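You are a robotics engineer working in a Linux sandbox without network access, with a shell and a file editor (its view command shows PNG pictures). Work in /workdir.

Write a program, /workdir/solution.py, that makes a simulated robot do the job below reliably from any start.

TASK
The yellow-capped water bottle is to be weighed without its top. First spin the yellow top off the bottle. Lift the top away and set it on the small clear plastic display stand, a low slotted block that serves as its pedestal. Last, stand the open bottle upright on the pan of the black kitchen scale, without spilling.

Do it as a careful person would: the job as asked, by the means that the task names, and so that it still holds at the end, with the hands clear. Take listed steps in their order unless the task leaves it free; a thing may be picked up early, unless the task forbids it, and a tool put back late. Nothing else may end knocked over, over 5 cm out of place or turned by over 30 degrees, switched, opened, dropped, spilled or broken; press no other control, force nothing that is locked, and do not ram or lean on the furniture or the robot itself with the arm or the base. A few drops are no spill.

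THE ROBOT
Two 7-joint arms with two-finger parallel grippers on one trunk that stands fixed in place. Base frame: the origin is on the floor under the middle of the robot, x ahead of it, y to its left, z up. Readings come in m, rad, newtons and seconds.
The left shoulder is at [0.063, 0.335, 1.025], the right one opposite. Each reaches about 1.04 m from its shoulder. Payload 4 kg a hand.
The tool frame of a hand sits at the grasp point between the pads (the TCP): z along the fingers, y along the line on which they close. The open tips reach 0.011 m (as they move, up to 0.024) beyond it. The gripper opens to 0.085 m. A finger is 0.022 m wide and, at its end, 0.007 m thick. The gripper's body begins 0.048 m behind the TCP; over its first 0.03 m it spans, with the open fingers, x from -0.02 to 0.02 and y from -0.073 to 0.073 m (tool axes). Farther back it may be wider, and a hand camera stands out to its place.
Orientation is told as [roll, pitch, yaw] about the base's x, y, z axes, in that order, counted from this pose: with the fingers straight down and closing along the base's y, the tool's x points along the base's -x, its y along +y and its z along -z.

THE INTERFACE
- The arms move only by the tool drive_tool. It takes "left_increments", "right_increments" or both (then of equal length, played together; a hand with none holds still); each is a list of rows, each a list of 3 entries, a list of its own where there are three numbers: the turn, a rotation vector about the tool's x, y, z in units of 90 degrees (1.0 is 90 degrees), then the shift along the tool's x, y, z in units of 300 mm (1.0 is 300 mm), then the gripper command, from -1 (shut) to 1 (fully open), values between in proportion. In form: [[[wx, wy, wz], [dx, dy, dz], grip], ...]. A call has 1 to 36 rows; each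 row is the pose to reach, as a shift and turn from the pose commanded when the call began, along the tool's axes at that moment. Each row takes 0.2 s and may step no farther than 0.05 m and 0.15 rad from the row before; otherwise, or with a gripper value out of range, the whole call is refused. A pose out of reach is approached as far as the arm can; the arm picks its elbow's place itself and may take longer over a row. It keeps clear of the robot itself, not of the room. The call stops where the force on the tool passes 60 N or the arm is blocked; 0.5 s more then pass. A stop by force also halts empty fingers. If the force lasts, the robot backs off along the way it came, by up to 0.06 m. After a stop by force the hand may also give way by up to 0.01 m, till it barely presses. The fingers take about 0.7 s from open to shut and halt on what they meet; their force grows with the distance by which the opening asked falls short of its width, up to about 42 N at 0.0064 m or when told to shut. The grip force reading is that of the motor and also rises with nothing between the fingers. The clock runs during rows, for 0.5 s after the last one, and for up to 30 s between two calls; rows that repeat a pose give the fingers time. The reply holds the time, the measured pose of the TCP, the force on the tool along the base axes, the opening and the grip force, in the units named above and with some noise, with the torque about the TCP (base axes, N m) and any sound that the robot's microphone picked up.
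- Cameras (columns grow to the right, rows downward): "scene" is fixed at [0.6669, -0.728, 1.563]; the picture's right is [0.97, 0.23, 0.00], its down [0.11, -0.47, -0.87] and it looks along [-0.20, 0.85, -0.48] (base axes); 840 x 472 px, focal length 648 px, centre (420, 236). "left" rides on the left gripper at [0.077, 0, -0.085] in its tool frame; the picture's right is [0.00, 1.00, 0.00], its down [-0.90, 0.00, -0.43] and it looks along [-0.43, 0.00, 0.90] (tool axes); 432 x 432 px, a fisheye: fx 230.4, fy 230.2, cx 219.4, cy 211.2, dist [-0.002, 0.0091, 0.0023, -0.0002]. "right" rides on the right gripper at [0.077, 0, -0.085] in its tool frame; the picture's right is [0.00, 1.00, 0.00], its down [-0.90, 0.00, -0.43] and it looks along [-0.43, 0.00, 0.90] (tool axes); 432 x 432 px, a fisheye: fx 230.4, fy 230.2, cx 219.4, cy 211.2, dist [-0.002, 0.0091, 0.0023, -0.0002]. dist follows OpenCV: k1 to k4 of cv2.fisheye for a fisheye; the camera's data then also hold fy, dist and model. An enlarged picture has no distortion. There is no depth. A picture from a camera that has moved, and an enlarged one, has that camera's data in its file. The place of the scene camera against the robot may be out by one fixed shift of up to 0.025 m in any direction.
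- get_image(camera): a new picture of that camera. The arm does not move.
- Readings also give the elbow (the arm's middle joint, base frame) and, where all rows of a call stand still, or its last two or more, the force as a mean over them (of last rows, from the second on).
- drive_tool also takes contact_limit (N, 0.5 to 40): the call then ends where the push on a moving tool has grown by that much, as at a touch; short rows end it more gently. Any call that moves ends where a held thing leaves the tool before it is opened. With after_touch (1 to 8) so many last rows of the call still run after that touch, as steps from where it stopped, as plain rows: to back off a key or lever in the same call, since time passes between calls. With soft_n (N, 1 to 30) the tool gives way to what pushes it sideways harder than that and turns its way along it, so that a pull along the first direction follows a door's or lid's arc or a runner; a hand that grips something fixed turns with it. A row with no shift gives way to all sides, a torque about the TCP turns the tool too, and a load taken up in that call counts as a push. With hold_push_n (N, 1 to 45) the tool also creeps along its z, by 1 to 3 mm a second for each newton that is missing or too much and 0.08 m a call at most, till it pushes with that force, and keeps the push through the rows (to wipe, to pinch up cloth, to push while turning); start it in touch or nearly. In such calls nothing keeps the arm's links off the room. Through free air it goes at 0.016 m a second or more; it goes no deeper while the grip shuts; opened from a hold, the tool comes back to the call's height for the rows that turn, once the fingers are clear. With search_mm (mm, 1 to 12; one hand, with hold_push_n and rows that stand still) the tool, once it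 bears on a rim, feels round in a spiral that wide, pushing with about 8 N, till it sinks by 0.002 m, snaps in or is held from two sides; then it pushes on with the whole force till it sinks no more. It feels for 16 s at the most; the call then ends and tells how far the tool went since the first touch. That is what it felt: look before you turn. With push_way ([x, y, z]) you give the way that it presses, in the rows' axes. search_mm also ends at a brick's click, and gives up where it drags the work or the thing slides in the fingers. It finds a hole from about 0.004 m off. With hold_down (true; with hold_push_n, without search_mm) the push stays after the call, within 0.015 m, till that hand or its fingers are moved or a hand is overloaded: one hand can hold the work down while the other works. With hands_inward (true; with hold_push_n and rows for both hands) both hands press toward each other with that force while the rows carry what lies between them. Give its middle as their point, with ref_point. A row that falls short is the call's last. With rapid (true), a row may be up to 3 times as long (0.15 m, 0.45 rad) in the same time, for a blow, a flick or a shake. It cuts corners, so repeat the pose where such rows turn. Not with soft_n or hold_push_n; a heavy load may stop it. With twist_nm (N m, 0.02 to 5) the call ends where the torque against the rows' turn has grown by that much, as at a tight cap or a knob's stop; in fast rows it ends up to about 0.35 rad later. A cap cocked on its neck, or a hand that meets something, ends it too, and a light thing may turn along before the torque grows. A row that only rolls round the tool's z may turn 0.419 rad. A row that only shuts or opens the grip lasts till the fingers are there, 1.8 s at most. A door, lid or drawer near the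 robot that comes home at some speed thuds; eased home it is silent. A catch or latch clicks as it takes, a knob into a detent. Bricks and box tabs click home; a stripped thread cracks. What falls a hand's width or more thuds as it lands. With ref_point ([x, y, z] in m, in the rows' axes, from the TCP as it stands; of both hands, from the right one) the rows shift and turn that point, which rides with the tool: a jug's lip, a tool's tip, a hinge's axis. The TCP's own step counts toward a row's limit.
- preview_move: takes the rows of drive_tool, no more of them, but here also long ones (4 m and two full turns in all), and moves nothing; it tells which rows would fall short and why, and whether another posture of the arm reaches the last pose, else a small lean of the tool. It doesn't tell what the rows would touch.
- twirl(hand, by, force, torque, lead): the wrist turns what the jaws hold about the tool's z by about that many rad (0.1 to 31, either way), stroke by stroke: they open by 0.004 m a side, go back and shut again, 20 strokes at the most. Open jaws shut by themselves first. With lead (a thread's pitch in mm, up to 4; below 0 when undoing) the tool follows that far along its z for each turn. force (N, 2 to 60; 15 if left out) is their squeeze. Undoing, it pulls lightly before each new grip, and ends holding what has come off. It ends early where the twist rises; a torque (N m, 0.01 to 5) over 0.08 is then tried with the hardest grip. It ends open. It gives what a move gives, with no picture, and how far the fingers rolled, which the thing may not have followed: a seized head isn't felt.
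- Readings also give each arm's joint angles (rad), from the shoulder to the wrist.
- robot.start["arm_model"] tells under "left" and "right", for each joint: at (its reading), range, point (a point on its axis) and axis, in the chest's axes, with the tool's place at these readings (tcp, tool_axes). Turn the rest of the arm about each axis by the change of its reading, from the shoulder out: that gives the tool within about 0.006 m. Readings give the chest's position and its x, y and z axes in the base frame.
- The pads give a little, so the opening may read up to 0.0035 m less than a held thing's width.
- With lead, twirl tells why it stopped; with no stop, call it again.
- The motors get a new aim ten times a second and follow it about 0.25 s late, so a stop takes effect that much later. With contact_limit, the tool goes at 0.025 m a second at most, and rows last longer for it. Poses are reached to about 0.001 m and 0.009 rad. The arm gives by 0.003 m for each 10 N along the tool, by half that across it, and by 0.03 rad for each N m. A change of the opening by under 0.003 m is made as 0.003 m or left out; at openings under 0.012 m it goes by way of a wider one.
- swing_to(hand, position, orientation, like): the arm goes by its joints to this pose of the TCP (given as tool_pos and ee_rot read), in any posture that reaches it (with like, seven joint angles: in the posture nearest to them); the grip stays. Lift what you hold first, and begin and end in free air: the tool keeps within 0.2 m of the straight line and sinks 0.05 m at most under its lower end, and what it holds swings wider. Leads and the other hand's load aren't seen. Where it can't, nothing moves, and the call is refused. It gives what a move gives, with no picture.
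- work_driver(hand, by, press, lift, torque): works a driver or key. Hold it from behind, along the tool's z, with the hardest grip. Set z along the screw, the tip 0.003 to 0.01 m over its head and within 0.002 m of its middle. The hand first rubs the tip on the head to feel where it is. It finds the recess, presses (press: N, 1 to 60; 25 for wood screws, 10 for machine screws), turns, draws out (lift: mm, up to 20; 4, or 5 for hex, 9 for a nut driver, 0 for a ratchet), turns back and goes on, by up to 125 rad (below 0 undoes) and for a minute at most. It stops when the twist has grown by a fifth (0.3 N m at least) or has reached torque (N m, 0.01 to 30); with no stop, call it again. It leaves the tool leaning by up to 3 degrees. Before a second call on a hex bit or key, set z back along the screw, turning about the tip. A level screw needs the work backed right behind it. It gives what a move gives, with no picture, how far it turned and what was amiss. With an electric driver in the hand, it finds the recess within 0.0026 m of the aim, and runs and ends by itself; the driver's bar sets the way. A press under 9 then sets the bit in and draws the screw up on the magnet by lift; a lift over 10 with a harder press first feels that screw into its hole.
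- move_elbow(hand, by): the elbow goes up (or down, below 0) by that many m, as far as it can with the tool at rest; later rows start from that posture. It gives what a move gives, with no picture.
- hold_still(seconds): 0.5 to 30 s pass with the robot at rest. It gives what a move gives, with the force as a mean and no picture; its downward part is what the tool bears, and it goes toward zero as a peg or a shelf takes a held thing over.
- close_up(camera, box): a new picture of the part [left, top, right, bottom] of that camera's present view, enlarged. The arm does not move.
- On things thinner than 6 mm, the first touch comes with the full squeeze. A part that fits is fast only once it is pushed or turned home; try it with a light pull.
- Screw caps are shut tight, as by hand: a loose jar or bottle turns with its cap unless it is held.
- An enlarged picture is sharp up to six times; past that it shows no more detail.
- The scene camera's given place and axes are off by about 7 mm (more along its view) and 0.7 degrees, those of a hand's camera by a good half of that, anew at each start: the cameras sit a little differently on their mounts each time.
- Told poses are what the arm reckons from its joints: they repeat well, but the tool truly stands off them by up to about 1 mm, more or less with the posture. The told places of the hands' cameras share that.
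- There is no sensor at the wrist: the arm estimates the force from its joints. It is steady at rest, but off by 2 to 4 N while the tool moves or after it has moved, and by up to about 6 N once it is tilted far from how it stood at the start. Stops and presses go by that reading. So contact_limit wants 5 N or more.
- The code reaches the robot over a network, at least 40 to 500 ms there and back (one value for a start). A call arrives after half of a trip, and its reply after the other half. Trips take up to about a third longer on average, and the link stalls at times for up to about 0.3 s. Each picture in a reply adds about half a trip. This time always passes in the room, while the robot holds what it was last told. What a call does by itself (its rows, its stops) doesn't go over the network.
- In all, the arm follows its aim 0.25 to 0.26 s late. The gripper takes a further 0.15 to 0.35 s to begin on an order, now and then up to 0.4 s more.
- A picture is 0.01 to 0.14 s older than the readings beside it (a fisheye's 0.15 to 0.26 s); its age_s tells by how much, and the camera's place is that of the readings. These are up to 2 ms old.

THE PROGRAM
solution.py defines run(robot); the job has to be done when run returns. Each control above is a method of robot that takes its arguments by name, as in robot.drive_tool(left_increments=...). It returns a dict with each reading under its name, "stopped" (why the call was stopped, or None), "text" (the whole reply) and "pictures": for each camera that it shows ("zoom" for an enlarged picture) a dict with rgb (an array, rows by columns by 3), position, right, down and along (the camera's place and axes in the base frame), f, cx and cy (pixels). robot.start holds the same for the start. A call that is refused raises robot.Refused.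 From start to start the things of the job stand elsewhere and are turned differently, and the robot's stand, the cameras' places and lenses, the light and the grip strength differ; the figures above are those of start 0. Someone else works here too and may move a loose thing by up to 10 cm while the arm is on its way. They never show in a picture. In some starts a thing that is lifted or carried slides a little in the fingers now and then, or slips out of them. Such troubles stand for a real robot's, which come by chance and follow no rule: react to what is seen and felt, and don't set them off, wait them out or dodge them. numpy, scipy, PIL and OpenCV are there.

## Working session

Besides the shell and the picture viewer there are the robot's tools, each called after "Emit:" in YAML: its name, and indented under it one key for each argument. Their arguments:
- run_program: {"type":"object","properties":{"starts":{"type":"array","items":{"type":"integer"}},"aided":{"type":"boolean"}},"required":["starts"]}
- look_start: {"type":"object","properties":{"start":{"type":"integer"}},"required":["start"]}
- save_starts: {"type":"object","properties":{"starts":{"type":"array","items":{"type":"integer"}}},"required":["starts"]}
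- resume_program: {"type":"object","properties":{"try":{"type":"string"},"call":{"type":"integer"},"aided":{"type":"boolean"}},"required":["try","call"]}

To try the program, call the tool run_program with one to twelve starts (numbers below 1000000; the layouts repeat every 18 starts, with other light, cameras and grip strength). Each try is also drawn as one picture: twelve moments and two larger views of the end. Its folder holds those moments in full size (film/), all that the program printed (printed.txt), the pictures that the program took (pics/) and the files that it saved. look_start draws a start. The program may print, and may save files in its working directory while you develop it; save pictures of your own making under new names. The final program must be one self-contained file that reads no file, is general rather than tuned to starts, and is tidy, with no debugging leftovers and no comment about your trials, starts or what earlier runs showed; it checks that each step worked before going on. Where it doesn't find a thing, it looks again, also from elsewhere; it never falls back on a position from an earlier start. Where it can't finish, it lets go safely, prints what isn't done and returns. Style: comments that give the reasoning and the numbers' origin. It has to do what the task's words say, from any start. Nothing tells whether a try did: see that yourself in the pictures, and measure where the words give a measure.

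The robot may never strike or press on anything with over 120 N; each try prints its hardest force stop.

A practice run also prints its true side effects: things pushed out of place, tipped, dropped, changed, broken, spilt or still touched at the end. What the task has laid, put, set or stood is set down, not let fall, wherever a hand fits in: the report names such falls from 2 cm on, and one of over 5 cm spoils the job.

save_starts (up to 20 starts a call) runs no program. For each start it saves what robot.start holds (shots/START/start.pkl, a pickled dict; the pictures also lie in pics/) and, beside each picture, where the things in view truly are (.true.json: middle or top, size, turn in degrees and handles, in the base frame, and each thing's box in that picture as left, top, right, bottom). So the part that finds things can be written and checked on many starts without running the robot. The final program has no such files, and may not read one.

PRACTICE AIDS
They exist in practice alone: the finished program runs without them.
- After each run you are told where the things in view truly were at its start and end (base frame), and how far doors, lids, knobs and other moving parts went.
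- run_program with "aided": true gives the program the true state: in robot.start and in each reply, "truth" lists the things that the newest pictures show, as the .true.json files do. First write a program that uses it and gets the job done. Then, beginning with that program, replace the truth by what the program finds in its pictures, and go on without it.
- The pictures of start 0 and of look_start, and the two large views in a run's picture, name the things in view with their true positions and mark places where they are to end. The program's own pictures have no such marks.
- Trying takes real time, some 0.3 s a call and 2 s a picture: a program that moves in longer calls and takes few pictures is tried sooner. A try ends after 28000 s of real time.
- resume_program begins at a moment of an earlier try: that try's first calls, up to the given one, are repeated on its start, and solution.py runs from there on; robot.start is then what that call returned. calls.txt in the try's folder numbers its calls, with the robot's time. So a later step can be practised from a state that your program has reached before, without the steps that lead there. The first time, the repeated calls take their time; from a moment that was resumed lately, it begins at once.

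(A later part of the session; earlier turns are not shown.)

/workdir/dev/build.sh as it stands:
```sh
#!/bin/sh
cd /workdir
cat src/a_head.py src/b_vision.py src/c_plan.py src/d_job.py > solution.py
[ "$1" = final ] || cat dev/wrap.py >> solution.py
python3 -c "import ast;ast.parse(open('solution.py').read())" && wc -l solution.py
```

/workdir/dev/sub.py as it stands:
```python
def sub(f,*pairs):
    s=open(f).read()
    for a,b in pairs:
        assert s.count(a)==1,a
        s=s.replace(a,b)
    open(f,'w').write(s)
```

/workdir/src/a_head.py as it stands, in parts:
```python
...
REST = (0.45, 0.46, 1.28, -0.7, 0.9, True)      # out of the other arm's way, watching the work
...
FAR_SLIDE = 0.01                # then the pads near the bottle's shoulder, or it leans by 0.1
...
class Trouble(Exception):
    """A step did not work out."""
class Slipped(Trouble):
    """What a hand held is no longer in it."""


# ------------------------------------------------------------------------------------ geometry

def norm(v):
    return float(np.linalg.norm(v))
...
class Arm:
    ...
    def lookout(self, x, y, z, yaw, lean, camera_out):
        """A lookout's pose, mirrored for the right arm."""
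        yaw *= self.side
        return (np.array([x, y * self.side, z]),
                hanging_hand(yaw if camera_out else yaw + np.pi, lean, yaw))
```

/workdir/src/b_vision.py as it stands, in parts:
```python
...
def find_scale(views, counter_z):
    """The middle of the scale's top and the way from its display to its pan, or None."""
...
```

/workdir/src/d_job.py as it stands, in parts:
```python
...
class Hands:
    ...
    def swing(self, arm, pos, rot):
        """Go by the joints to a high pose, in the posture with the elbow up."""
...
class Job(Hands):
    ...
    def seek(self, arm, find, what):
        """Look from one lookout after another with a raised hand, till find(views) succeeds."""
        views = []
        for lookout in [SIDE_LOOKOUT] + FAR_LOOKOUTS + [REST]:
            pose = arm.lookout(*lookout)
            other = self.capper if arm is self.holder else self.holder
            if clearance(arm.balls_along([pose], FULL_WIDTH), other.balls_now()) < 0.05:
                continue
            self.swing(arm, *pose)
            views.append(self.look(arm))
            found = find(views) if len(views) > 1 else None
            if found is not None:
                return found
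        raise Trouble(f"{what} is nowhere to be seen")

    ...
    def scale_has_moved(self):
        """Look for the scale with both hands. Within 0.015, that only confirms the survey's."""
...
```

```bash
cd /workdir; sed -n 200,400p src/d_job.py
```

```text
        pose, view = arm.pose, self.look_past_bottle(arm)
        if in_place(find_stand([view], near, z, self.stand[0])):
            return False
        stand = self.seek(arm, lambda views: find_stand([view] + views, near, z), "the stand")
        self.move(arm, *pose)
        if in_place(stand):
            return False
        self.stand = stand
        return True

    def scale_has_moved(self):
        """Look for the scale with both hands. Within 0.015, that only confirms the survey's."""
        z = self.counter.z
        scale = find_scale([self.look_past_bottle(arm) for arm in self.arms], z)
        if scale is None:
            scale = self.seek(self.capper, lambda views: find_scale(views, z), "the scale")
            self.swing(self.capper, *self.capper.lookout(*REST))
        if norm((pan_of(scale) - pan_of(self.scale))[:2]) < 0.015:
            return False
        self.scale = scale
        return True

    def support(self, point):
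        """The point laid on the scale or the counter, whichever is under it."""
        return at_height(point, self.counter.z + SCALE_TOP * on_scale(point[:2], self.scale))

    def heights(self):
        return self.counter.heights(self.stand, self.scale)

    # Planning

    def work_spot(self, holder, capper):
        way = swept(capper, way_to_stand(capper, self.stand, self.counter.z))
        return self.counter.best_spot(holder, self.foot, self.heights(), way, capper)

    def share_out(self):
        """Choose which hand holds the bottle and which takes the cap.

        Costs count in metres of carrying. A leant capper sets the cap down on its edge, so each
        0.1 rad of lean counts as 0.5.
        """
        options = []
        for holder, capper in (self.arms, self.arms[::-1]):
            try:
                lean = lean_of(way_to_stand(capper, self.stand, self.counter.z)[1][1])
                cost = 5 * lean + self.work_spot(holder, capper)[0]
                cost += sum(self.counter.best_hold(holder, place)[0]
                            for place in (self.foot, pan_of(self.scale)))
            except Trouble:
                continue
            options.append((cost, holder, capper))
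        if not options:
            raise Trouble("neither hand reaches all that it would have to")
        _, self.holder, self.capper = min(options, key=lambda option: option[0])

    # The holder

    def holds_bottle(self):
        return self.holder.asked_width == 0 and self.holder.width > 0.045

    def take_bottle(self):
        """Come down in front of the bottle and close on it; start over if it is moved."""
        arm = self.holder
        for attempt in range(5):
            in_front = norm(arm.pos - way_in(self.foot, arm.rot)[IN_FRONT][0]) < 0.04
            if in_front and attempt == 0:
                rot, first = arm.rot, IN_FRONT
            else:
                self.slant = self.counter.best_hold(arm, self.foot)[1]
                rot, first = arm.slanted(self.foot, self.slant), ABOVE
                if arm.rot[2, 2] < -0.3:
                    self.swing(arm, *way_in(self.foot, rot)[0])
                else:
                    self.move(arm, at_height(arm.pos, self.foot[2] + WAY_IN[ABOVE][1]))
            if self.approach(rot, first):
                self.grip(arm, 0.0)
                if self.holds_bottle():
                    self.slide = 0.0
                    return
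                self.let_go()
        raise Trouble("the bottle could not be gripped")

    def approach(self, rot, first):
        """Follow the way in, with a look at each step; False if the bottle is not as thought."""
        arm = self.holder
        for step in range(first, len(WAY_IN) - 1):
            self.move(arm, *way_in(self.foot, rot)[step], step=0.025)
            place = self.sight_mark()
            if place is None:
                self.seek_bottle()
                return False
            shift = rot.T @ (place - self.foot)
            self.foot = self.support(place)
            # The tips keep 0.03 off the bottle till they are level; then 0.01 is left on each side.
            if norm(shift[1:]) > 0.04 or (step >= IN_FRONT and abs(shift[1]) > 0.012):
                return False
        self.move(arm, *way_in(self.foot, rot)[-1], step=0.01)
        return True

    def let_go(self):
        arm = self.holder
        self.grip(arm, FULL_WIDTH)
        self.foot, self.hanging = self.support(self.foot), False
        self.move(arm, arm.pos - 0.07 * arm.rot[:, 2], step=0.015)

    def seat_bottle(self):
        """See to it that the standing bottle is held, upright and at the right height."""
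        if self.holds_bottle() and self.slide < 0.004:
            return
        if self.holder.asked_width == 0:
            self.let_go()
        self.take_bottle()

    def check_bottle(self):
        """See where the held bottle is. While it stands, that gauges the height of its mark."""
        place = self.sight_mark()
        if place is None or not self.holds_bottle():
            raise Slipped("the bottle left the hand")
        if not self.hanging:
            self.mark = place[2] - self.support(place)[2]
        self.foot = place - self.mark * UP

    def carry(self, goal, slant):
        """Lift the bottle, carry it to just above goal, and see after each 0.08 how it sits.

        If it has slid far, the carry ends where it began or at the next bare spot.
        """
        arm = self.holder
        if not self.hanging:
            self.seat_bottle()
        self.check_bottle()
        route = self.counter.route(arm, self.foot, goal, self.stand, self.scale)
        rots = [arm.slanted(place, each) for place, each in
                zip(route, np.linspace(self.slant, slant, len(route)))]
        poses = [(self.foot, arm.rot)] + list(zip(route, rots))
        # 0.012 a row is 0.06 m/s: the water hardly stirs.
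        lift, *legs = [line(*pair, 0.012, 0.05) for pair in zip(poses, poses[1:])]
        poses = sum(legs, [])
        seated = in_hand = arm.rot.T @ (self.foot - arm.pos)
        self.hanging = True
        parts = [lift] + [poses[first:first + 8] for first in range(0, len(poses), 8)]
        for number, part in enumerate(parts):
            part = [(place - rot @ in_hand, rot) for place, rot in part]
            stopped = self.drive(arm, part + part[-1:])
            self.foot = arm.pos + arm.rot @ in_hand
            self.slant = arm.slant(self.foot)
            self.check_bottle()
            if norm(arm.pos - part[-1][0]) > CARRY_GAP:
                raise Trouble(f"the bottle could not be carried on: {stopped}")
            in_hand = arm.rot.T @ (self.foot - arm.pos)
            self.slide = norm(in_hand - seated)
            bare = self.heights()[self.counter.grid.index(self.foot)] == 0
            if self.slide > FAR_SLIDE and (bare or number == 0):
                return

    def set_down(self):
        """Lower the bottle by touch. It hangs on if that comes at the wrong height.

        One that has slid far may stand already and give no touch; it is not lifted so again.
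        """
        arm = self.holder
        support = self.support(self.foot)
        touched = self.touch_down(arm, arm.pos[2] - self.foot[2] + support[2], within=0.007)
        if touched or self.slide > FAR_SLIDE:
            self.foot, self.hanging = support, False
        else:
            self.move(arm, arm.pos + CARRY_GAP * UP, step=0.01)

    def bring_bottle(self, goal, slant, to_pan=False):
        """Stand the bottle at goal, still held. If it slides or slips out, take it anew."""
        for _ in range(15):
            if not self.hanging and norm((goal - self.foot)[:2]) < 0.015 and (
                    to_pan or abs(slant - self.slant) < 0.1):
                return
            try:
                self.carry(goal, slant)
                if to_pan and self.scale_has_moved():
                    goal = pan_of(self.scale)
                    slant = self.counter.best_hold(self.holder, goal)[1]
                else:
                    self.set_down()
            except Slipped:
                self.let_go()
        raise Trouble("the bottle could not be stood where it should")

    def weigh(self):
        """Stand the bottle on the pan, let go, and see that it stands there by itself."""
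        self.scale_has_moved()
        for _ in range(3):
            pan = pan_of(self.scale)
            self.bring_bottle(pan, self.counter.best_hold(self.holder, pan)[1], to_pan=True)
            self.let_go()
            self.scale_has_moved()
            place = self.sight_mark()
            if place is None:
                break
            self.foot = self.support(place)
            if norm((place - pan_of(self.scale))[:2]) < 0.03:
                self.clear_holder()
                return
        raise Trouble("the bottle is not seen upright on the pan")
```

```bash
cd /workdir; python3 - <<'E'
import sys
sys.path.insert(0,'dev')
from sub import sub
sub('src/a_head.py',('''    """What a hand held is no longer in it."""
''','''    """What a hand held is no longer in it."""


class Unseen(Trouble):
    """A thing was not found from any lookout."""
'''))
sub('src/d_job.py',
('''        raise Trouble(f"{what} is nowhere to be seen")''','''        raise Unseen(f"{what} is nowhere to be seen")'''),
('''        """Look for the scale with both hands. Within 0.015, that only confirms the survey's."""
''','''        """Look for the scale with both hands. Within 0.015, that only confirms the survey's.

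        The holder can hide it from every lookout. Then the touch at the pan's height has to tell.
        """
'''),
('''            scale = self.seek(self.capper, lambda views: find_scale(views, z), "the scale")
            self.swing(self.capper, *self.capper.lookout(*REST))
''','''            try:
                scale = self.seek(self.capper, lambda views: find_scale(views, z), "the scale")
            except Unseen:
                scale = self.scale
            self.swing(self.capper, *self.capper.lookout(*REST))
'''),
('''                if to_pan and self.scale_has_moved():''','''                if to_pan and self.slide <= FAR_SLIDE and self.scale_has_moved():'''))
E
sh dev/build.sh final; awk 'length>100' solution.py; cp solution.py dev/final_036.py; cat src/b_vision.py
```

```text
1519 solution.py
# -------------------------------------------------------------------------------------- vision

class Grid:
    """Square cells on a level plane: rows run along x, columns along y."""

    def __init__(self, low, high, cell):
        self.low, self.cell = np.array(low[:2], float), cell
        self.xy = np.dstack(np.meshgrid(np.arange(low[0], high[0], cell),
                                        np.arange(low[1], high[1], cell), indexing="ij"))
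        self.shape = self.xy.shape[:2]

    @classmethod
    def ahead(cls, cell):
        """All that the arms can work on in front of the robot."""
        return cls((0.30, -0.55), (1.06, 0.50), cell)

    @classmethod
    def around(cls, point, reach, cell):
        return cls(point[:2] - reach, point[:2] + reach, cell)

    def points(self, z):
        return np.dstack([self.xy, np.full(self.shape, z)])

    def index(self, point):
        cell = np.rint((np.asarray(point)[..., :2] - self.low) / self.cell).astype(int)
        return tuple(np.moveaxis(np.clip(cell, 0, np.array(self.shape) - 1), -1, 0))

    def distances(self, point):
        return np.linalg.norm(self.xy - point[:2], axis=2)

    def blur(self, image, length):
        return cv2.GaussianBlur(image.astype(np.float32), (0, 0), length / self.cell)

    def smooth(self, image, weight, length):
        """The weighted mean of image around each cell."""
        return self.blur(image * weight, length) / (self.blur(weight, length) + 1e-3)


class View:
    """A fisheye picture from a hand, with the pixels that the given balls don't hide."""

    def __init__(self, picture, arm, balls):
        self.rgb, self.arm = picture["rgb"], arm
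        self.focal = np.array([picture["f"], picture["fy"]])
        self.centre = np.array([picture["cx"], picture["cy"]]) - 0.5    # pixel middles
        self.dist = picture["dist"]
        self.told_pos = np.array(picture["position"])
        self.told_rot = Rotation.from_matrix(np.column_stack(
            [picture["right"], picture["down"], picture["along"]])).as_matrix()
        self.correct(arm.mount_error)
        rows, columns = np.indices(self.rgb.shape[:2])
        self.pixels = np.dstack([columns, rows]).astype(float)
        self.clear = np.ones(rows.shape, np.uint8)
        self.hide(balls)

    def correct(self, error):
        """Shift and turn the camera, along its own axes, by the error of its mount."""
        self.pos = self.told_pos + self.told_rot @ error[:3]
        self.rot = self.told_rot @ turned(error[3:])

    def hide(self, balls):
        rays = self.rays(self.pixels[::2, ::2])
        clear = rays @ self.rot[:, 2] > np.cos(0.98)    # the lens's circle ends just beyond
        for ball in balls:
            way = ball[:3] - self.pos
            if norm(way) > ball[3] + 0.015:             # else it is the camera's own housing
                clear &= rays @ way < np.sqrt(way @ way - ball[3] ** 2)
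        self.clear &= cv2.resize(clear.astype(np.uint8), self.rgb.shape[1::-1],
                                 interpolation=cv2.INTER_NEAREST)

    def bent(self, angle):
        return angle * (1 + sum(k * angle ** (2 * n + 2) for n, k in enumerate(self.dist)))

    def project(self, points):
        local = (points - self.pos) @ self.rot
        out = np.linalg.norm(local[..., :2], axis=-1, keepdims=True) + 1e-12
        angle = self.bent(np.arctan2(out, local[..., 2:]))
        return local[..., :2] / out * angle * self.focal + self.centre

    def rays(self, pixels):
        flat = (pixels - self.centre) / self.focal
        angle = out = np.linalg.norm(flat, axis=-1, keepdims=True) + 1e-12
        for _ in range(3):
            angle = angle - (self.bent(angle) - out)
        return np.concatenate([flat / out * np.sin(angle), np.cos(angle)], axis=-1) @ self.rot.T

    def meet(self, rays, z):
        """Where rays from the camera meet the level plane at z."""
        return self.pos + rays * (z - self.pos[2]) / rays[..., 2:]

    def top(self, grid, z):
        """The picture laid out on the plane at z as log colours, and where it shows that plane."""
        pixels = self.project(grid.points(z)).astype(np.float32)
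        colours = cv2.remap(self.rgb, pixels, None, cv2.INTER_LINEAR, None, cv2.BORDER_REPLICATE)
        seen = cv2.remap(self.clear, pixels, None, cv2.INTER_NEAREST) > 0
        return np.log(colours + np.float32(3)), seen

    def counter_colour(self, z):
        """Log colour of the bare counter: that of the commonest hue among the cells in view."""
        grid = Grid.ahead(0.005)
        colours, seen = self.top(grid, z)
        colours = grid.blur(colours, 0.005)[seen & (colours.max(axis=2) < np.log(250))]
        if len(colours) < 100:
            return np.full(3, np.log(128))
        tint = colours[:, 1] - colours[:, 0]
        order = np.argsort(tint)
        quarter = len(order) // 4
        first = np.argmin(tint[order[quarter:]] - tint[order[:-quarter]])
        return colours[order[first:first + quarter]].mean(axis=0)


class Surface:
    """One view's verdict on each cell of a plane, from its colour against the bare counter's.

    Log colour ratios don't depend on the exposure, and taking the counter's off removes the
    colour cast. The stand is 0.03 greener than the counter, against a grain of about 0.004.
    """

    def __init__(self, view, grid, z, counter_z):
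        colours, seen = view.top(grid, z)
        self.seen = seen & (colours.max(axis=2) < np.log(253))      # glare tells nothing
        colours = grid.blur(colours, grid.cell) - view.counter_colour(counter_z)
        tint = colours[..., 1] - colours[..., 0]
        blue = colours[..., 2] - colours[..., 1]
        light = colours.mean(axis=2)
        # Shadows and the lamp's sheen change slowly: follow them on the cells that look bare.
        bare = self.seen & (np.abs(tint) < 0.012) & (np.abs(blue) < 0.04) & (np.abs(light) < 0.5)
        tint = tint - grid.smooth(tint, bare, 0.03)
        shade = grid.smooth(light, bare, 0.03)
        light = light - shade
        grey = (light > -0.3) & (np.abs(blue) < 0.07)
        self.bare = self.seen & grey & (light < 0.3) & (np.abs(grid.blur(tint, 0.003)) < 0.014)
        # Paper has the stand's tint, but is 0.3 brighter than the counter, the stand only 0.1.
        # In a hand's shadow the stand stays as bright.
        self.white = grid.blur(light + np.minimum(shade, 0), 0.004) > 0.18
        self.stand = np.clip(tint / 0.03, -0.3, 1.5) * (grey & ~self.white & (np.abs(tint) < 0.08))
        self.black = (light < -0.45) & (np.abs(tint) < 0.2) & (np.abs(blue) < 0.2)
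        self.display = (tint > 0.07) & (np.abs(light) < 0.6) & (blue < 0)


def pooled(surfaces, name):
    """The mean of one verdict over the views that see each cell, and where any of them does."""
    count = sum(surface.seen.astype(np.float32) for surface in surfaces)
    total = sum(getattr(surface, name) * surface.seen.astype(np.float32) for surface in surfaces)
    return total / np.maximum(count, 1), count > 0


def along_across(xy, middle, yaw):
    offset = xy - middle[:2]
    return offset @ heading(yaw)[:2], offset @ heading(yaw + np.pi / 2)[:2]


def fit_rectangle(grid, evidence, seen, size, ridge=0.0):
    """Middle, yaw and quality (1 at best) of the rectangle that the evidence fills and ends at.

    It is the least-squares match of a pattern that is 1 inside, by ridge more along its middle
    line, with a charge for evidence in a band around it.
    """
    def pattern(xy, middle, yaw):
        along, across = (np.abs(v) for v in along_across(xy, middle, yaw))
        depth = np.minimum(size[0] / 2 - along, size[1] / 2 - across)
        inside, outer, rib = (np.clip(0.5 + v / (2 * grid.cell), 0, 1)
                              for v in (depth, depth + 0.012, 0.0075 - across))
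        shape = inside * (1 + ridge * rib)
        return (2 * shape - (outer - inside)) / area, shape ** 2 / area

    area = size[0] * size[1] / grid.cell ** 2
    seen = seen.astype(np.float32)
    evidence = (evidence * seen).astype(np.float32)
    half = int((norm(size) / 2 + 0.02) / grid.cell)
    stencil = np.moveaxis(np.mgrid[-half:half + 1, -half:half + 1], 0, -1) * grid.cell
    guesses = []
    for yaw in np.arange(0, np.pi, np.pi / 18):
        gain, cost = pattern(stencil, np.zeros(2), yaw)
        score = (cv2.filter2D(evidence, -1, gain, borderType=cv2.BORDER_CONSTANT)
                 - cv2.filter2D(seen, -1, cost, borderType=cv2.BORDER_CONSTANT))
        best = np.unravel_index(score.argmax(), score.shape)
        guesses.append((score[best], *grid.xy[best], yaw))
    guess = np.array(max(guesses)[1:])
    near = grid.distances(guess) < norm(size) / 2 + 0.03
    xy, evidence, seen = grid.xy[near], evidence[near], seen[near]

    def misfit(pose):
        gain, cost = pattern(xy, pose, pose[2])
        return cost @ seen - gain @ evidence

    simplex = guess + np.vstack([np.zeros(3), np.diag([2 * grid.cell, 2 * grid.cell, 0.06])])
    fit = optimize.minimize(misfit, guess, method="Nelder-Mead",
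                            options={"initial_simplex": simplex, "xatol": 1e-4})
    return fit.x[:2], fit.x[2], -fit.fun


def find_stand(views, grid, counter_z, expected=None):
    """The middle of the stand's top and the way its ridges run, or None.

    Its plate mirrors the lamp into some views. The median outvotes them. Where the stand is
    expected, white is taken for glare, which tells nothing, and half as much of it will do.
    """
    surfaces = [Surface(view, grid, counter_z + STAND_PLATE, counter_z) for view in views]
    unseen = np.array([~surface.seen for surface in surfaces])
    if expected is not None:
        unseen |= [surface.white for surface in surfaces] & (grid.distances(expected) < 0.04)
    evidence = np.ma.median(np.ma.array([surface.stand for surface in surfaces], mask=unseen), 0)
    middle, yaw, quality = fit_rectangle(grid, evidence.filled(0), ~unseen.all(axis=0), STAND_SIZE,
                                         ridge=0.3)
    enough = 0.4 if expected is None else 0.2
    return (at_height(middle, counter_z + STAND_TOP), yaw) if quality > enough else None


def find_scale(views, counter_z):
    """The middle of the scale's top and the way from its display to its pan, or None."""
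    grid = Grid.ahead(0.004)
    surfaces = [Surface(view, grid, counter_z + SCALE_TOP, counter_z) for view in views]
    black, seen = pooled(surfaces, "black")
    display = pooled(surfaces, "display")[0]
    middle, yaw, quality = fit_rectangle(grid, black, seen, SCALE_SIZE)
    along, across = along_across(grid.xy, middle, yaw)
    window = (np.abs(np.abs(along) - DISPLAY_SHIFT) < 0.02) & (np.abs(across) < 0.035)
    if (display * np.sign(along))[window].sum() > 0:
        yaw += np.pi
    return (at_height(middle, counter_z + SCALE_TOP), yaw) if quality > 0.4 else None


# A yellow patch: the ray to its middle, its level width and its height at range 1, the direction
# in which it is narrowest, and its spread that way against the other.
Mark = namedtuple("Mark", "ray width height narrow_way roundness")


def yellow_marks(view, counter_z):
    """The yellow patches in a view.

    Against the counter's colour the cap has over twice as much green as blue, and little more
    red than green; wood and cardboard are redder and less deep.
    """
    balance = view.counter_colour(counter_z)
    red, green, blue = np.moveaxis((view.rgb + 8.0) / np.exp(balance - balance.mean()), 2, 0)
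    yellow = (green > 1.8 * blue) & (red > 0.95 * green) & (red < 1.46 * green)
    labels, count = ndimage.label(ndimage.binary_dilation(
        ndimage.binary_opening(yellow, np.ones((3, 3))), iterations=3))
    marks = []
    for label in range(1, count + 1):
        patch = labels == label
        # Blur mixes colours in proportion, so the true edge is where the yellow has halved.
        patch &= green - blue > np.percentile((green - blue)[patch & yellow], 30) / 2
        rays = view.rays(view.pixels[patch])
        if len(rays) < 20:
            continue
        ahead = rays.mean(axis=0) / norm(rays.mean(axis=0))
        across = np.cross(ahead, UP + 1e-6)
        sides = np.array([across, np.cross(ahead, across)]) / norm(across)
        flat = rays @ sides.T / (rays @ ahead)[:, None]
        low, high = flat.min(axis=0), flat.max(axis=0)
        ray = ahead + (low + high) / 2 @ sides
        _, spreads, ways = np.linalg.svd(flat - flat.mean(axis=0), full_matrices=False)
        marks.append(Mark(ray / norm(ray), *2 * np.sin(np.arctan((high - low) / 2)),
                          ways[1] @ sides, spreads[1] / spreads[0]))
    return marks


def caps_at(view, z, counter_z):
    """Each yellow patch that is as large as the cap on the plane at z, after its place there."""
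    found = []
    for mark in yellow_marks(view, counter_z):
        place = view.meet(mark.ray, z)
        size = (place - view.pos) @ mark.ray / CAP_DIAMETER
        if max(mark.width, mark.height) * size > 0.75 and mark.width * size < 1.25:
            found.append((place, mark))
    return found


def find_cap(views, z, counter_z):
    """The place on the plane at z where most views see the cap, or None."""
    places = np.array([place for view in views for place, _ in caps_at(view, z, counter_z)])
    if not len(places):
        return None
    together = cdist(places, places) < 0.025
    agreed = places[together[together.sum(axis=1).argmax()]]
    return np.median(agreed, axis=0) if len(agreed) >= min(len(views), 2) else None


def find_ring(views, expected):
    """The open bottle's ring within 0.15 of the expected place and at its height, or None.

    From above it is too thin for a patch. But each quarter of it is yellower than what lies
    inside and outside it, by 0.1 to 0.3, and that is not so for a cap.
    """
    grid = Grid.around(expected, 0.15, 0.0015)
    x, y = np.mgrid[-16:17, -16:17] * grid.cell

    def on_circle(image, radius, weight):
        kernel = np.exp(-((np.hypot(x, y) - radius) / 0.002) ** 2) * np.maximum(weight, 0)
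        return cv2.filter2D(image, -1, kernel / kernel.sum())

    score = np.zeros(grid.shape)
    for view in views:
        colours, seen = view.top(grid, expected[2])
        yellow = colours[..., :2].mean(axis=2) - colours[..., 2]
        inside = on_circle(yellow, 0.005, 1.0)
        score = np.maximum(score, seen * np.min(
            [on_circle(yellow, RING_DIAMETER / 2 - 0.001, side)
             - np.maximum(on_circle(yellow, 0.021, side), inside) for side in (x, -x, y, -y)], 0))
    best = np.unravel_index(score.argmax(), grid.shape)
    return at_height(grid.xy[best], expected[2]) if score[best] > 0.07 else None


def rough_height(views):
    """The counter's height to about 0.01: the plane on which the views agree best."""
    grid = Grid.ahead(0.008)

    def agreement(z):
        tops = []
        for view in views:
            colours, seen = view.top(grid, z)
            grey = colours.mean(axis=2)
            tops.append((grid.smooth(grey, seen, 0.008) - grid.smooth(grey, seen, 0.03)) * seen)
        return sum((a * b).sum() / (norm(a) * norm(b) + 1e-6) for a, b in combinations(tops, 2))

    return max(np.arange(0.75, 1.02, 0.01), key=agreement)


def match_speckles(views, z):
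    """Pixel pairs (view, pixels, view, pixels) that show the same speckles of the counter."""
    grid = Grid.ahead(0.0015)
    half, slack = 14, 16        # cells: a patch 0.04 wide, sought 0.024 to each side
    reach = half + slack
    tops = []
    for view in views:
        colours, seen = view.top(grid, z)
        grey = colours.mean(axis=2)
        # Edges belong to raised things or the counter's end, and would pull the match off.
        even = seen & (np.abs(grid.blur(grey, 0.003) - grid.blur(grey, 0.0135)) < 0.09)
        tops.append((view, grid.blur(grey, 0.0013) - grid.blur(grey, 0.005),
                     ndimage.minimum_filter(even, 2 * half + 1)))
    lattice = np.zeros(grid.shape, bool)
    lattice[reach:-reach:half, reach:-reach:half] = True
    pairs = []
    for (one, first, first_even), (other, second, second_even) in combinations(tops, 2):
        found = []
        for r, c in np.argwhere(lattice & first_even & second_even):
            score = cv2.matchTemplate(second[r - reach:r + reach + 1, c - reach:c + reach + 1],
                                      first[r - half:r + half + 1, c - half:c + half + 1],
                                      cv2.TM_CCOEFF_NORMED)
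            _, best, _, (j, i) = cv2.minMaxLoc(score)
            if best > 0.55 and 0 < min(i, j) and max(i, j) < 2 * slack:
                peak = [(a - b) / (2 * (a - 2 * best + b) - 1e-9) for a, b in (
                    (score[i - 1, j], score[i + 1, j]), (score[i, j - 1], score[i, j + 1]))]
                shift = (np.array([i, j]) - slack + peak) * grid.cell
                found.append([at_height(grid.xy[r, c], z), at_height(grid.xy[r, c] + shift, z)])
        if len(found) >= 8:
            found = np.array(found)
            pairs.append((one, one.project(found[:, 0]), other, other.project(found[:, 1])))
    return pairs


def calibrate(arms, views, pairs, z):
    """Fit both cameras' mount errors and the counter's height so that matched speckles meet.

    Gives the height, and the speckles that then do meet: they surely lie on the counter.
    """
    spread = np.tile([0.004, 0.004, 0.01] + [0.007] * 3, 2)     # the mounts' errors as told

    def ends(guess):
        for k, arm in enumerate(arms):
            arm.mount_error = guess[6 * k:6 * k + 6]
        for view in views:
            view.correct(view.arm.mount_error)
        return [(one.meet(one.rays(a), guess[12]), other.meet(other.rays(b), guess[12]))
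                for one, a, other, b in pairs]

    def misfit(guess):
        # Each pair of views shares its poses' error of 0.001, so it counts as ten matches.
        gaps = [(a - b)[:, :2].ravel() / 0.001 * np.sqrt(10 / len(a)) for a, b in ends(guess)]
        return np.concatenate(gaps + [guess[:12] / spread, [(guess[12] - z) / 0.02]])

    fit = optimize.least_squares(misfit, np.append(np.zeros(12), z), loss="soft_l1", x_scale=0.003)
    sure = np.vstack([a[np.linalg.norm(a - b, axis=1) < 0.002] for a, b in ends(fit.x)])
    crowd = KDTree(sure).query_ball_point(sure, 0.045, return_length=True)
    return fit.x[12], sure[crowd >= 4, :2]      # a lone match may be one by chance
```

```bash
cd /workdir; cat src/c_plan.py; ls runs | tail -30
```

```text
# ------------------------------------------------------------------------------------ planning

def on_scale(xy, scale, margin=0.0):
    along, across = np.abs(along_across(xy, *scale))
    return np.maximum(along - SCALE_SIZE[0] / 2, across - SCALE_SIZE[1] / 2) < margin


def pan_of(scale):
    return scale[0] + PAN_SHIFT * heading(scale[1])


def way_in(foot, rot):
    return [(foot + height * UP - short * rot[:, 2], rot) for short, height in WAY_IN]


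def way_down(arm, point, closing_yaw, counter_z, least_lean=0.0):
    """The capper's poses high over a cap's middle at point and at it, closing along closing_yaw."""
    camera_yaw = arm.bearing(point) + wrap(2 * (closing_yaw - arm.bearing(point)) + np.pi) / 2
    return [arm.over(each, camera_yaw, least_lean)
            for each in (at_height(point, counter_z + CAP_TRAVEL), point)]


def way_to_stand(arm, stand, counter_z, cap_lean=0.0):
    """The fingers close across the ridges: that centres the cap the way it could tip off.

    A cap that was picked up with a leant hand comes down level only with that same lean.
    """
    seat = at_height(stand[0], counter_z + STAND_TOP + CAP_HEIGHT / 2)
    if cap_lean > SLIGHT_LEAN:
        return way_down(arm, seat, arm.bearing(seat) + np.pi / 2, counter_z, cap_lean)
    return way_down(arm, seat, stand[1] + np.pi / 2, counter_z)


def swept(arm, poses):
    """The balls of a capper that goes straight from each of these poses to the next."""
    steps = [step for pair in zip(poses, poses[1:]) for step in line(*pair, 0.04, 0.5)]
    balls = arm.balls_along(poses[:1] + steps, CAP_WIDTH)
    if balls is None:
        raise Trouble(f"the way is beyond the {arm.name} arm's reach")
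    return balls


def cheapest_path(cost, start, goal):
    """Rows and columns of the cells on the cheapest way between two cells."""
    ids = np.arange(cost.size).reshape(cost.shape)
    links = [(ids[:-1], ids[1:], 1), (ids[:, :-1], ids[:, 1:], 1),
             (ids[:-1, :-1], ids[1:, 1:], 2 ** 0.5), (ids[:-1, 1:], ids[1:, :-1], 2 ** 0.5)]
    graph = sum(sparse.csr_matrix(((cost.flat[a] + cost.flat[b]).ravel() * length,
                                   (a.ravel(), b.ravel())), (cost.size, cost.size))
                for a, b, length in links)
    before = sparse.csgraph.dijkstra(graph, False, ids[goal], return_predecessors=True)[1]
    path = [ids[start]]
    while before[path[-1]] >= 0:
        path.append(before[path[-1]])
    return np.unravel_index(path, cost.shape)


class Counter:
    """A map of the counter: where it is bare, and how far each cell is from a tall thing."""

    def __init__(self, views, z, sure, foot, scale):
        self.z = z
        self.grid = grid = Grid.ahead(0.005)
        underfoot = grid.distances(foot) < BOTTLE_RADIUS + 0.015
        # The floor can look just like the counter; matched speckles show how far the counter goes.
        corners = np.column_stack(grid.index(np.vstack([sure, grid.xy[underfoot]]))[::-1])
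        self.inside = cv2.fillConvexPoly(np.zeros(grid.shape, np.uint8),
                                         cv2.convexHull(corners.astype(np.int32)), 1) > 0
        bare = pooled([Surface(view, grid, z, z) for view in views], "bare")[0]
        self.bare = self.inside & ((grid.blur(bare, 0.005) > 0.55) | underfoot)
        # A cell 0.06 above the counter is empty if some view sees bare counter through it.
        raised = [Surface(view, grid, z + 0.06, z) for view in views]
        tall = self.inside & ~self.bare & ~on_scale(grid.xy, scale, 0.02)
        tall &= np.cumsum(self.bare, axis=0) > 0    # nearer than all bare cells lies the floor
        tall &= sum(surface.seen.astype(int) for surface in raised) >= 2
        tall &= np.max([grid.blur(surface.bare, 0.005) for surface in raised], axis=0) < 0.8
        self.room = ndimage.distance_transform_edt(~tall) * grid.cell

    def heights(self, stand, scale):
        """The highest thing under a bottle at each cell. Unknown low things count as 0.025."""
        heights = np.where(self.bare, 0.0, 0.025)
        heights[on_scale(self.grid.xy, scale, 0.02) & ~self.bare] = SCALE_TOP
        heights[on_scale(self.grid.xy, scale)] = SCALE_TOP
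        heights[self.grid.distances(stand[0]) < norm(STAND_SIZE) / 2] = STAND_TOP + CAP_HEIGHT
        half = round((BOTTLE_RADIUS + 0.01) / self.grid.cell)
        disc = np.hypot(*np.ogrid[-half:half + 1, -half:half + 1]) <= half
        return ndimage.maximum_filter(heights, footprint=disc)

    def roomy(self, heights):
        """Where a bottle has 0.015 more room around it than it needs."""
        return ndimage.distance_transform_edt(heights == 0) * self.grid.cell > 0.015

    def bare_spots(self, heights, near):
        """Roomy places 0.015 apart, the nearest first."""
        spots = self.grid.points(self.z)[::3, ::3][self.roomy(heights)[::3, ::3]]
        return sorted(spots, key=lambda spot: norm(spot - near))

    def overlap(self, balls):
        """How far these balls come within 0.015 of a tall thing, which counts as 0.11 high."""
        low = balls[balls[:, 2] - balls[:, 3] < self.z + 0.11]
        return np.max(low[:, 3] + 0.015 - self.room[self.grid.index(low)], initial=0.0)

    def bare_share(self, point, yaw, offsets):
        """The share of bare counter in a strip as wide as a finger, at these offsets along yaw."""
        places = [point + along * heading(yaw) + across * heading(yaw + np.pi / 2)
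                  for along in offsets for across in (-0.011, 0.0, 0.011)]
        return self.bare[self.grid.index(places)].mean()

    def way_to_cap(self, arm, cap):
        """The way down to a lying cap on which the hand and its open tips have the most room."""
        across = arm.bearing(cap) + np.pi / 2
        way = way_down(arm, cap, across, self.z)
        if lean_of(way[1][1]) > SLIGHT_LEAN:
            return way          # closing any other way, one tip would end higher than the other
        options = []
        for turn in np.linspace(-1.5, 1.5, 13):
            way = way_down(arm, cap, across + turn, self.z)
            cost = 0.05 * abs(turn) + 20 * self.overlap(swept(arm, way))
            cost -= self.bare_share(cap, across + turn, (-0.04, -0.03, 0.03, 0.04))
            options.append((cost, way))
        return min(options, key=lambda option: option[0])[1]

    def holds(self, arm, foot):
        """Each way to hold a bottle at foot from the side, as (cost, slant, the arm's balls).

        The hand must be able to come and go. It costs to near a tall thing or full stretch.
        """
        found = []
        least = arm.least_slant(foot)
        strain = 3 * max(arm.distance(foot) + 0.15 - arm.stretch, 0)
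        for slant in np.arange(least or -0.45, least + 0.8, 0.15):
            poses = way_in(foot, arm.slanted(foot, slant))
            balls = arm.balls_along(poses, FULL_WIDTH)
            if balls is None or clearance(balls, TRUNK) < 0.02:
                continue
            found.append((strain + 0.05 * abs(slant - 0.1) + 10 * self.overlap(balls), slant,
                          arm.balls_along(poses[-1:], FULL_WIDTH)))
        return found

    def best_hold(self, arm, foot):
        """The cost and the slant of the cheapest hold."""
        holds = self.holds(arm, foot)
        if not holds:
            raise Trouble(f"the {arm.name} hand cannot hold a bottle at {foot.round(2)}")
        return min(hold[:2] for hold in holds)

    def best_spot(self, holder, foot, heights, capper_way, capper=None):
        """Cost, place and slant of a bare spot near foot, out of the capper's way if possible.

        With capper given, that hand must reach 0.06 above the bottle there, fingers straight down.
        """
        best = (np.inf, None, None)
        for spot in [foot] + self.bare_spots(heights, foot):
            carry = 0.0 if spot is foot else 0.1 + norm(spot - foot)
            if carry > best[0]:
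                break
            above = spot + (CAP_TOP + 0.06) * UP
            if capper and not capper.posture(above, hanging_hand(capper.bearing(spot))):
                continue
            for cost, slant, balls in self.holds(holder, spot):
                gap = clearance(np.vstack([balls, bottle_balls(spot)]), capper_way)
                cost += carry + 10 * np.clip(0.04 - gap, 0, 0.1)
                if cost < best[0]:
                    best = (cost, spot, slant)
        if best[1] is None:
            raise Trouble("no bare spot for the bottle is within reach")
        return best

    def route(self, arm, start, goal, stand, scale):
        """Places for the bottle's foot from above start to above goal, low over all it passes."""
        grid = self.grid
        heights = self.heights(stand, scale)
        cost = 1 + 100 * heights + ~self.roomy(heights) + 20 * ~self.inside
        cost += 20 * (grid.distances(stand[0]) < 0.085)
        # Within 0.075 of full stretch, the wrist is so nearly straight that the hand strays.
        cost += 2000 * np.maximum(grid.distances(arm.shoulder) + 0.075 - arm.stretch, 0)
        # The bottle keeps off the scale's keys, and with the hand behind it, off tall things.
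        along = along_across(grid.xy, *scale)[0]
        cost += 10 * (on_scale(grid.xy, scale, BOTTLE_RADIUS) & (along < 0.045 - DISPLAY_SHIFT))
        outward = (grid.xy - arm.shoulder[:2]) / grid.distances(arm.shoulder)[..., None]
        for behind in (0.0, 0.1, 0.2):
            cost += 200 * np.maximum(0.08 - self.room[grid.index(grid.xy - behind * outward)], 0)
        path = grid.xy[cheapest_path(cost, grid.index(start), grid.index(goal))]
        path = np.vstack([start[:2], ndimage.gaussian_filter1d(path, 3, 0, mode="nearest")[2:-1:2],
                          goal[:2]])
        # It rises and sinks at 45 degrees before and after a higher stretch. A thing that is only
        # close by at the start is no reason to rise: the higher it hangs, the worse a slip.
        close = grid.distances(start) < 0.015
        heights[close] = np.minimum(heights[close], max(start[2] - self.z, 0))
        z = np.max(heights[grid.index(path)] - cdist(path, path), axis=1)
        return np.column_stack([path, self.z + z + CARRY_GAP])

031_start323
031_start324
031_start325
031_start326
032_start327
032_start328
032_start329
032_start330
032_start331
032_start332
032_start333
032_start334
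032_start335
032_start336
032_start337
032_start338
033_start339
033_start340
033_start341
033_start342
033_start343
033_start344
033_start345
033_start346
033_start347
033_start348
033_start349
033_start350
034_start345
035_start309
```

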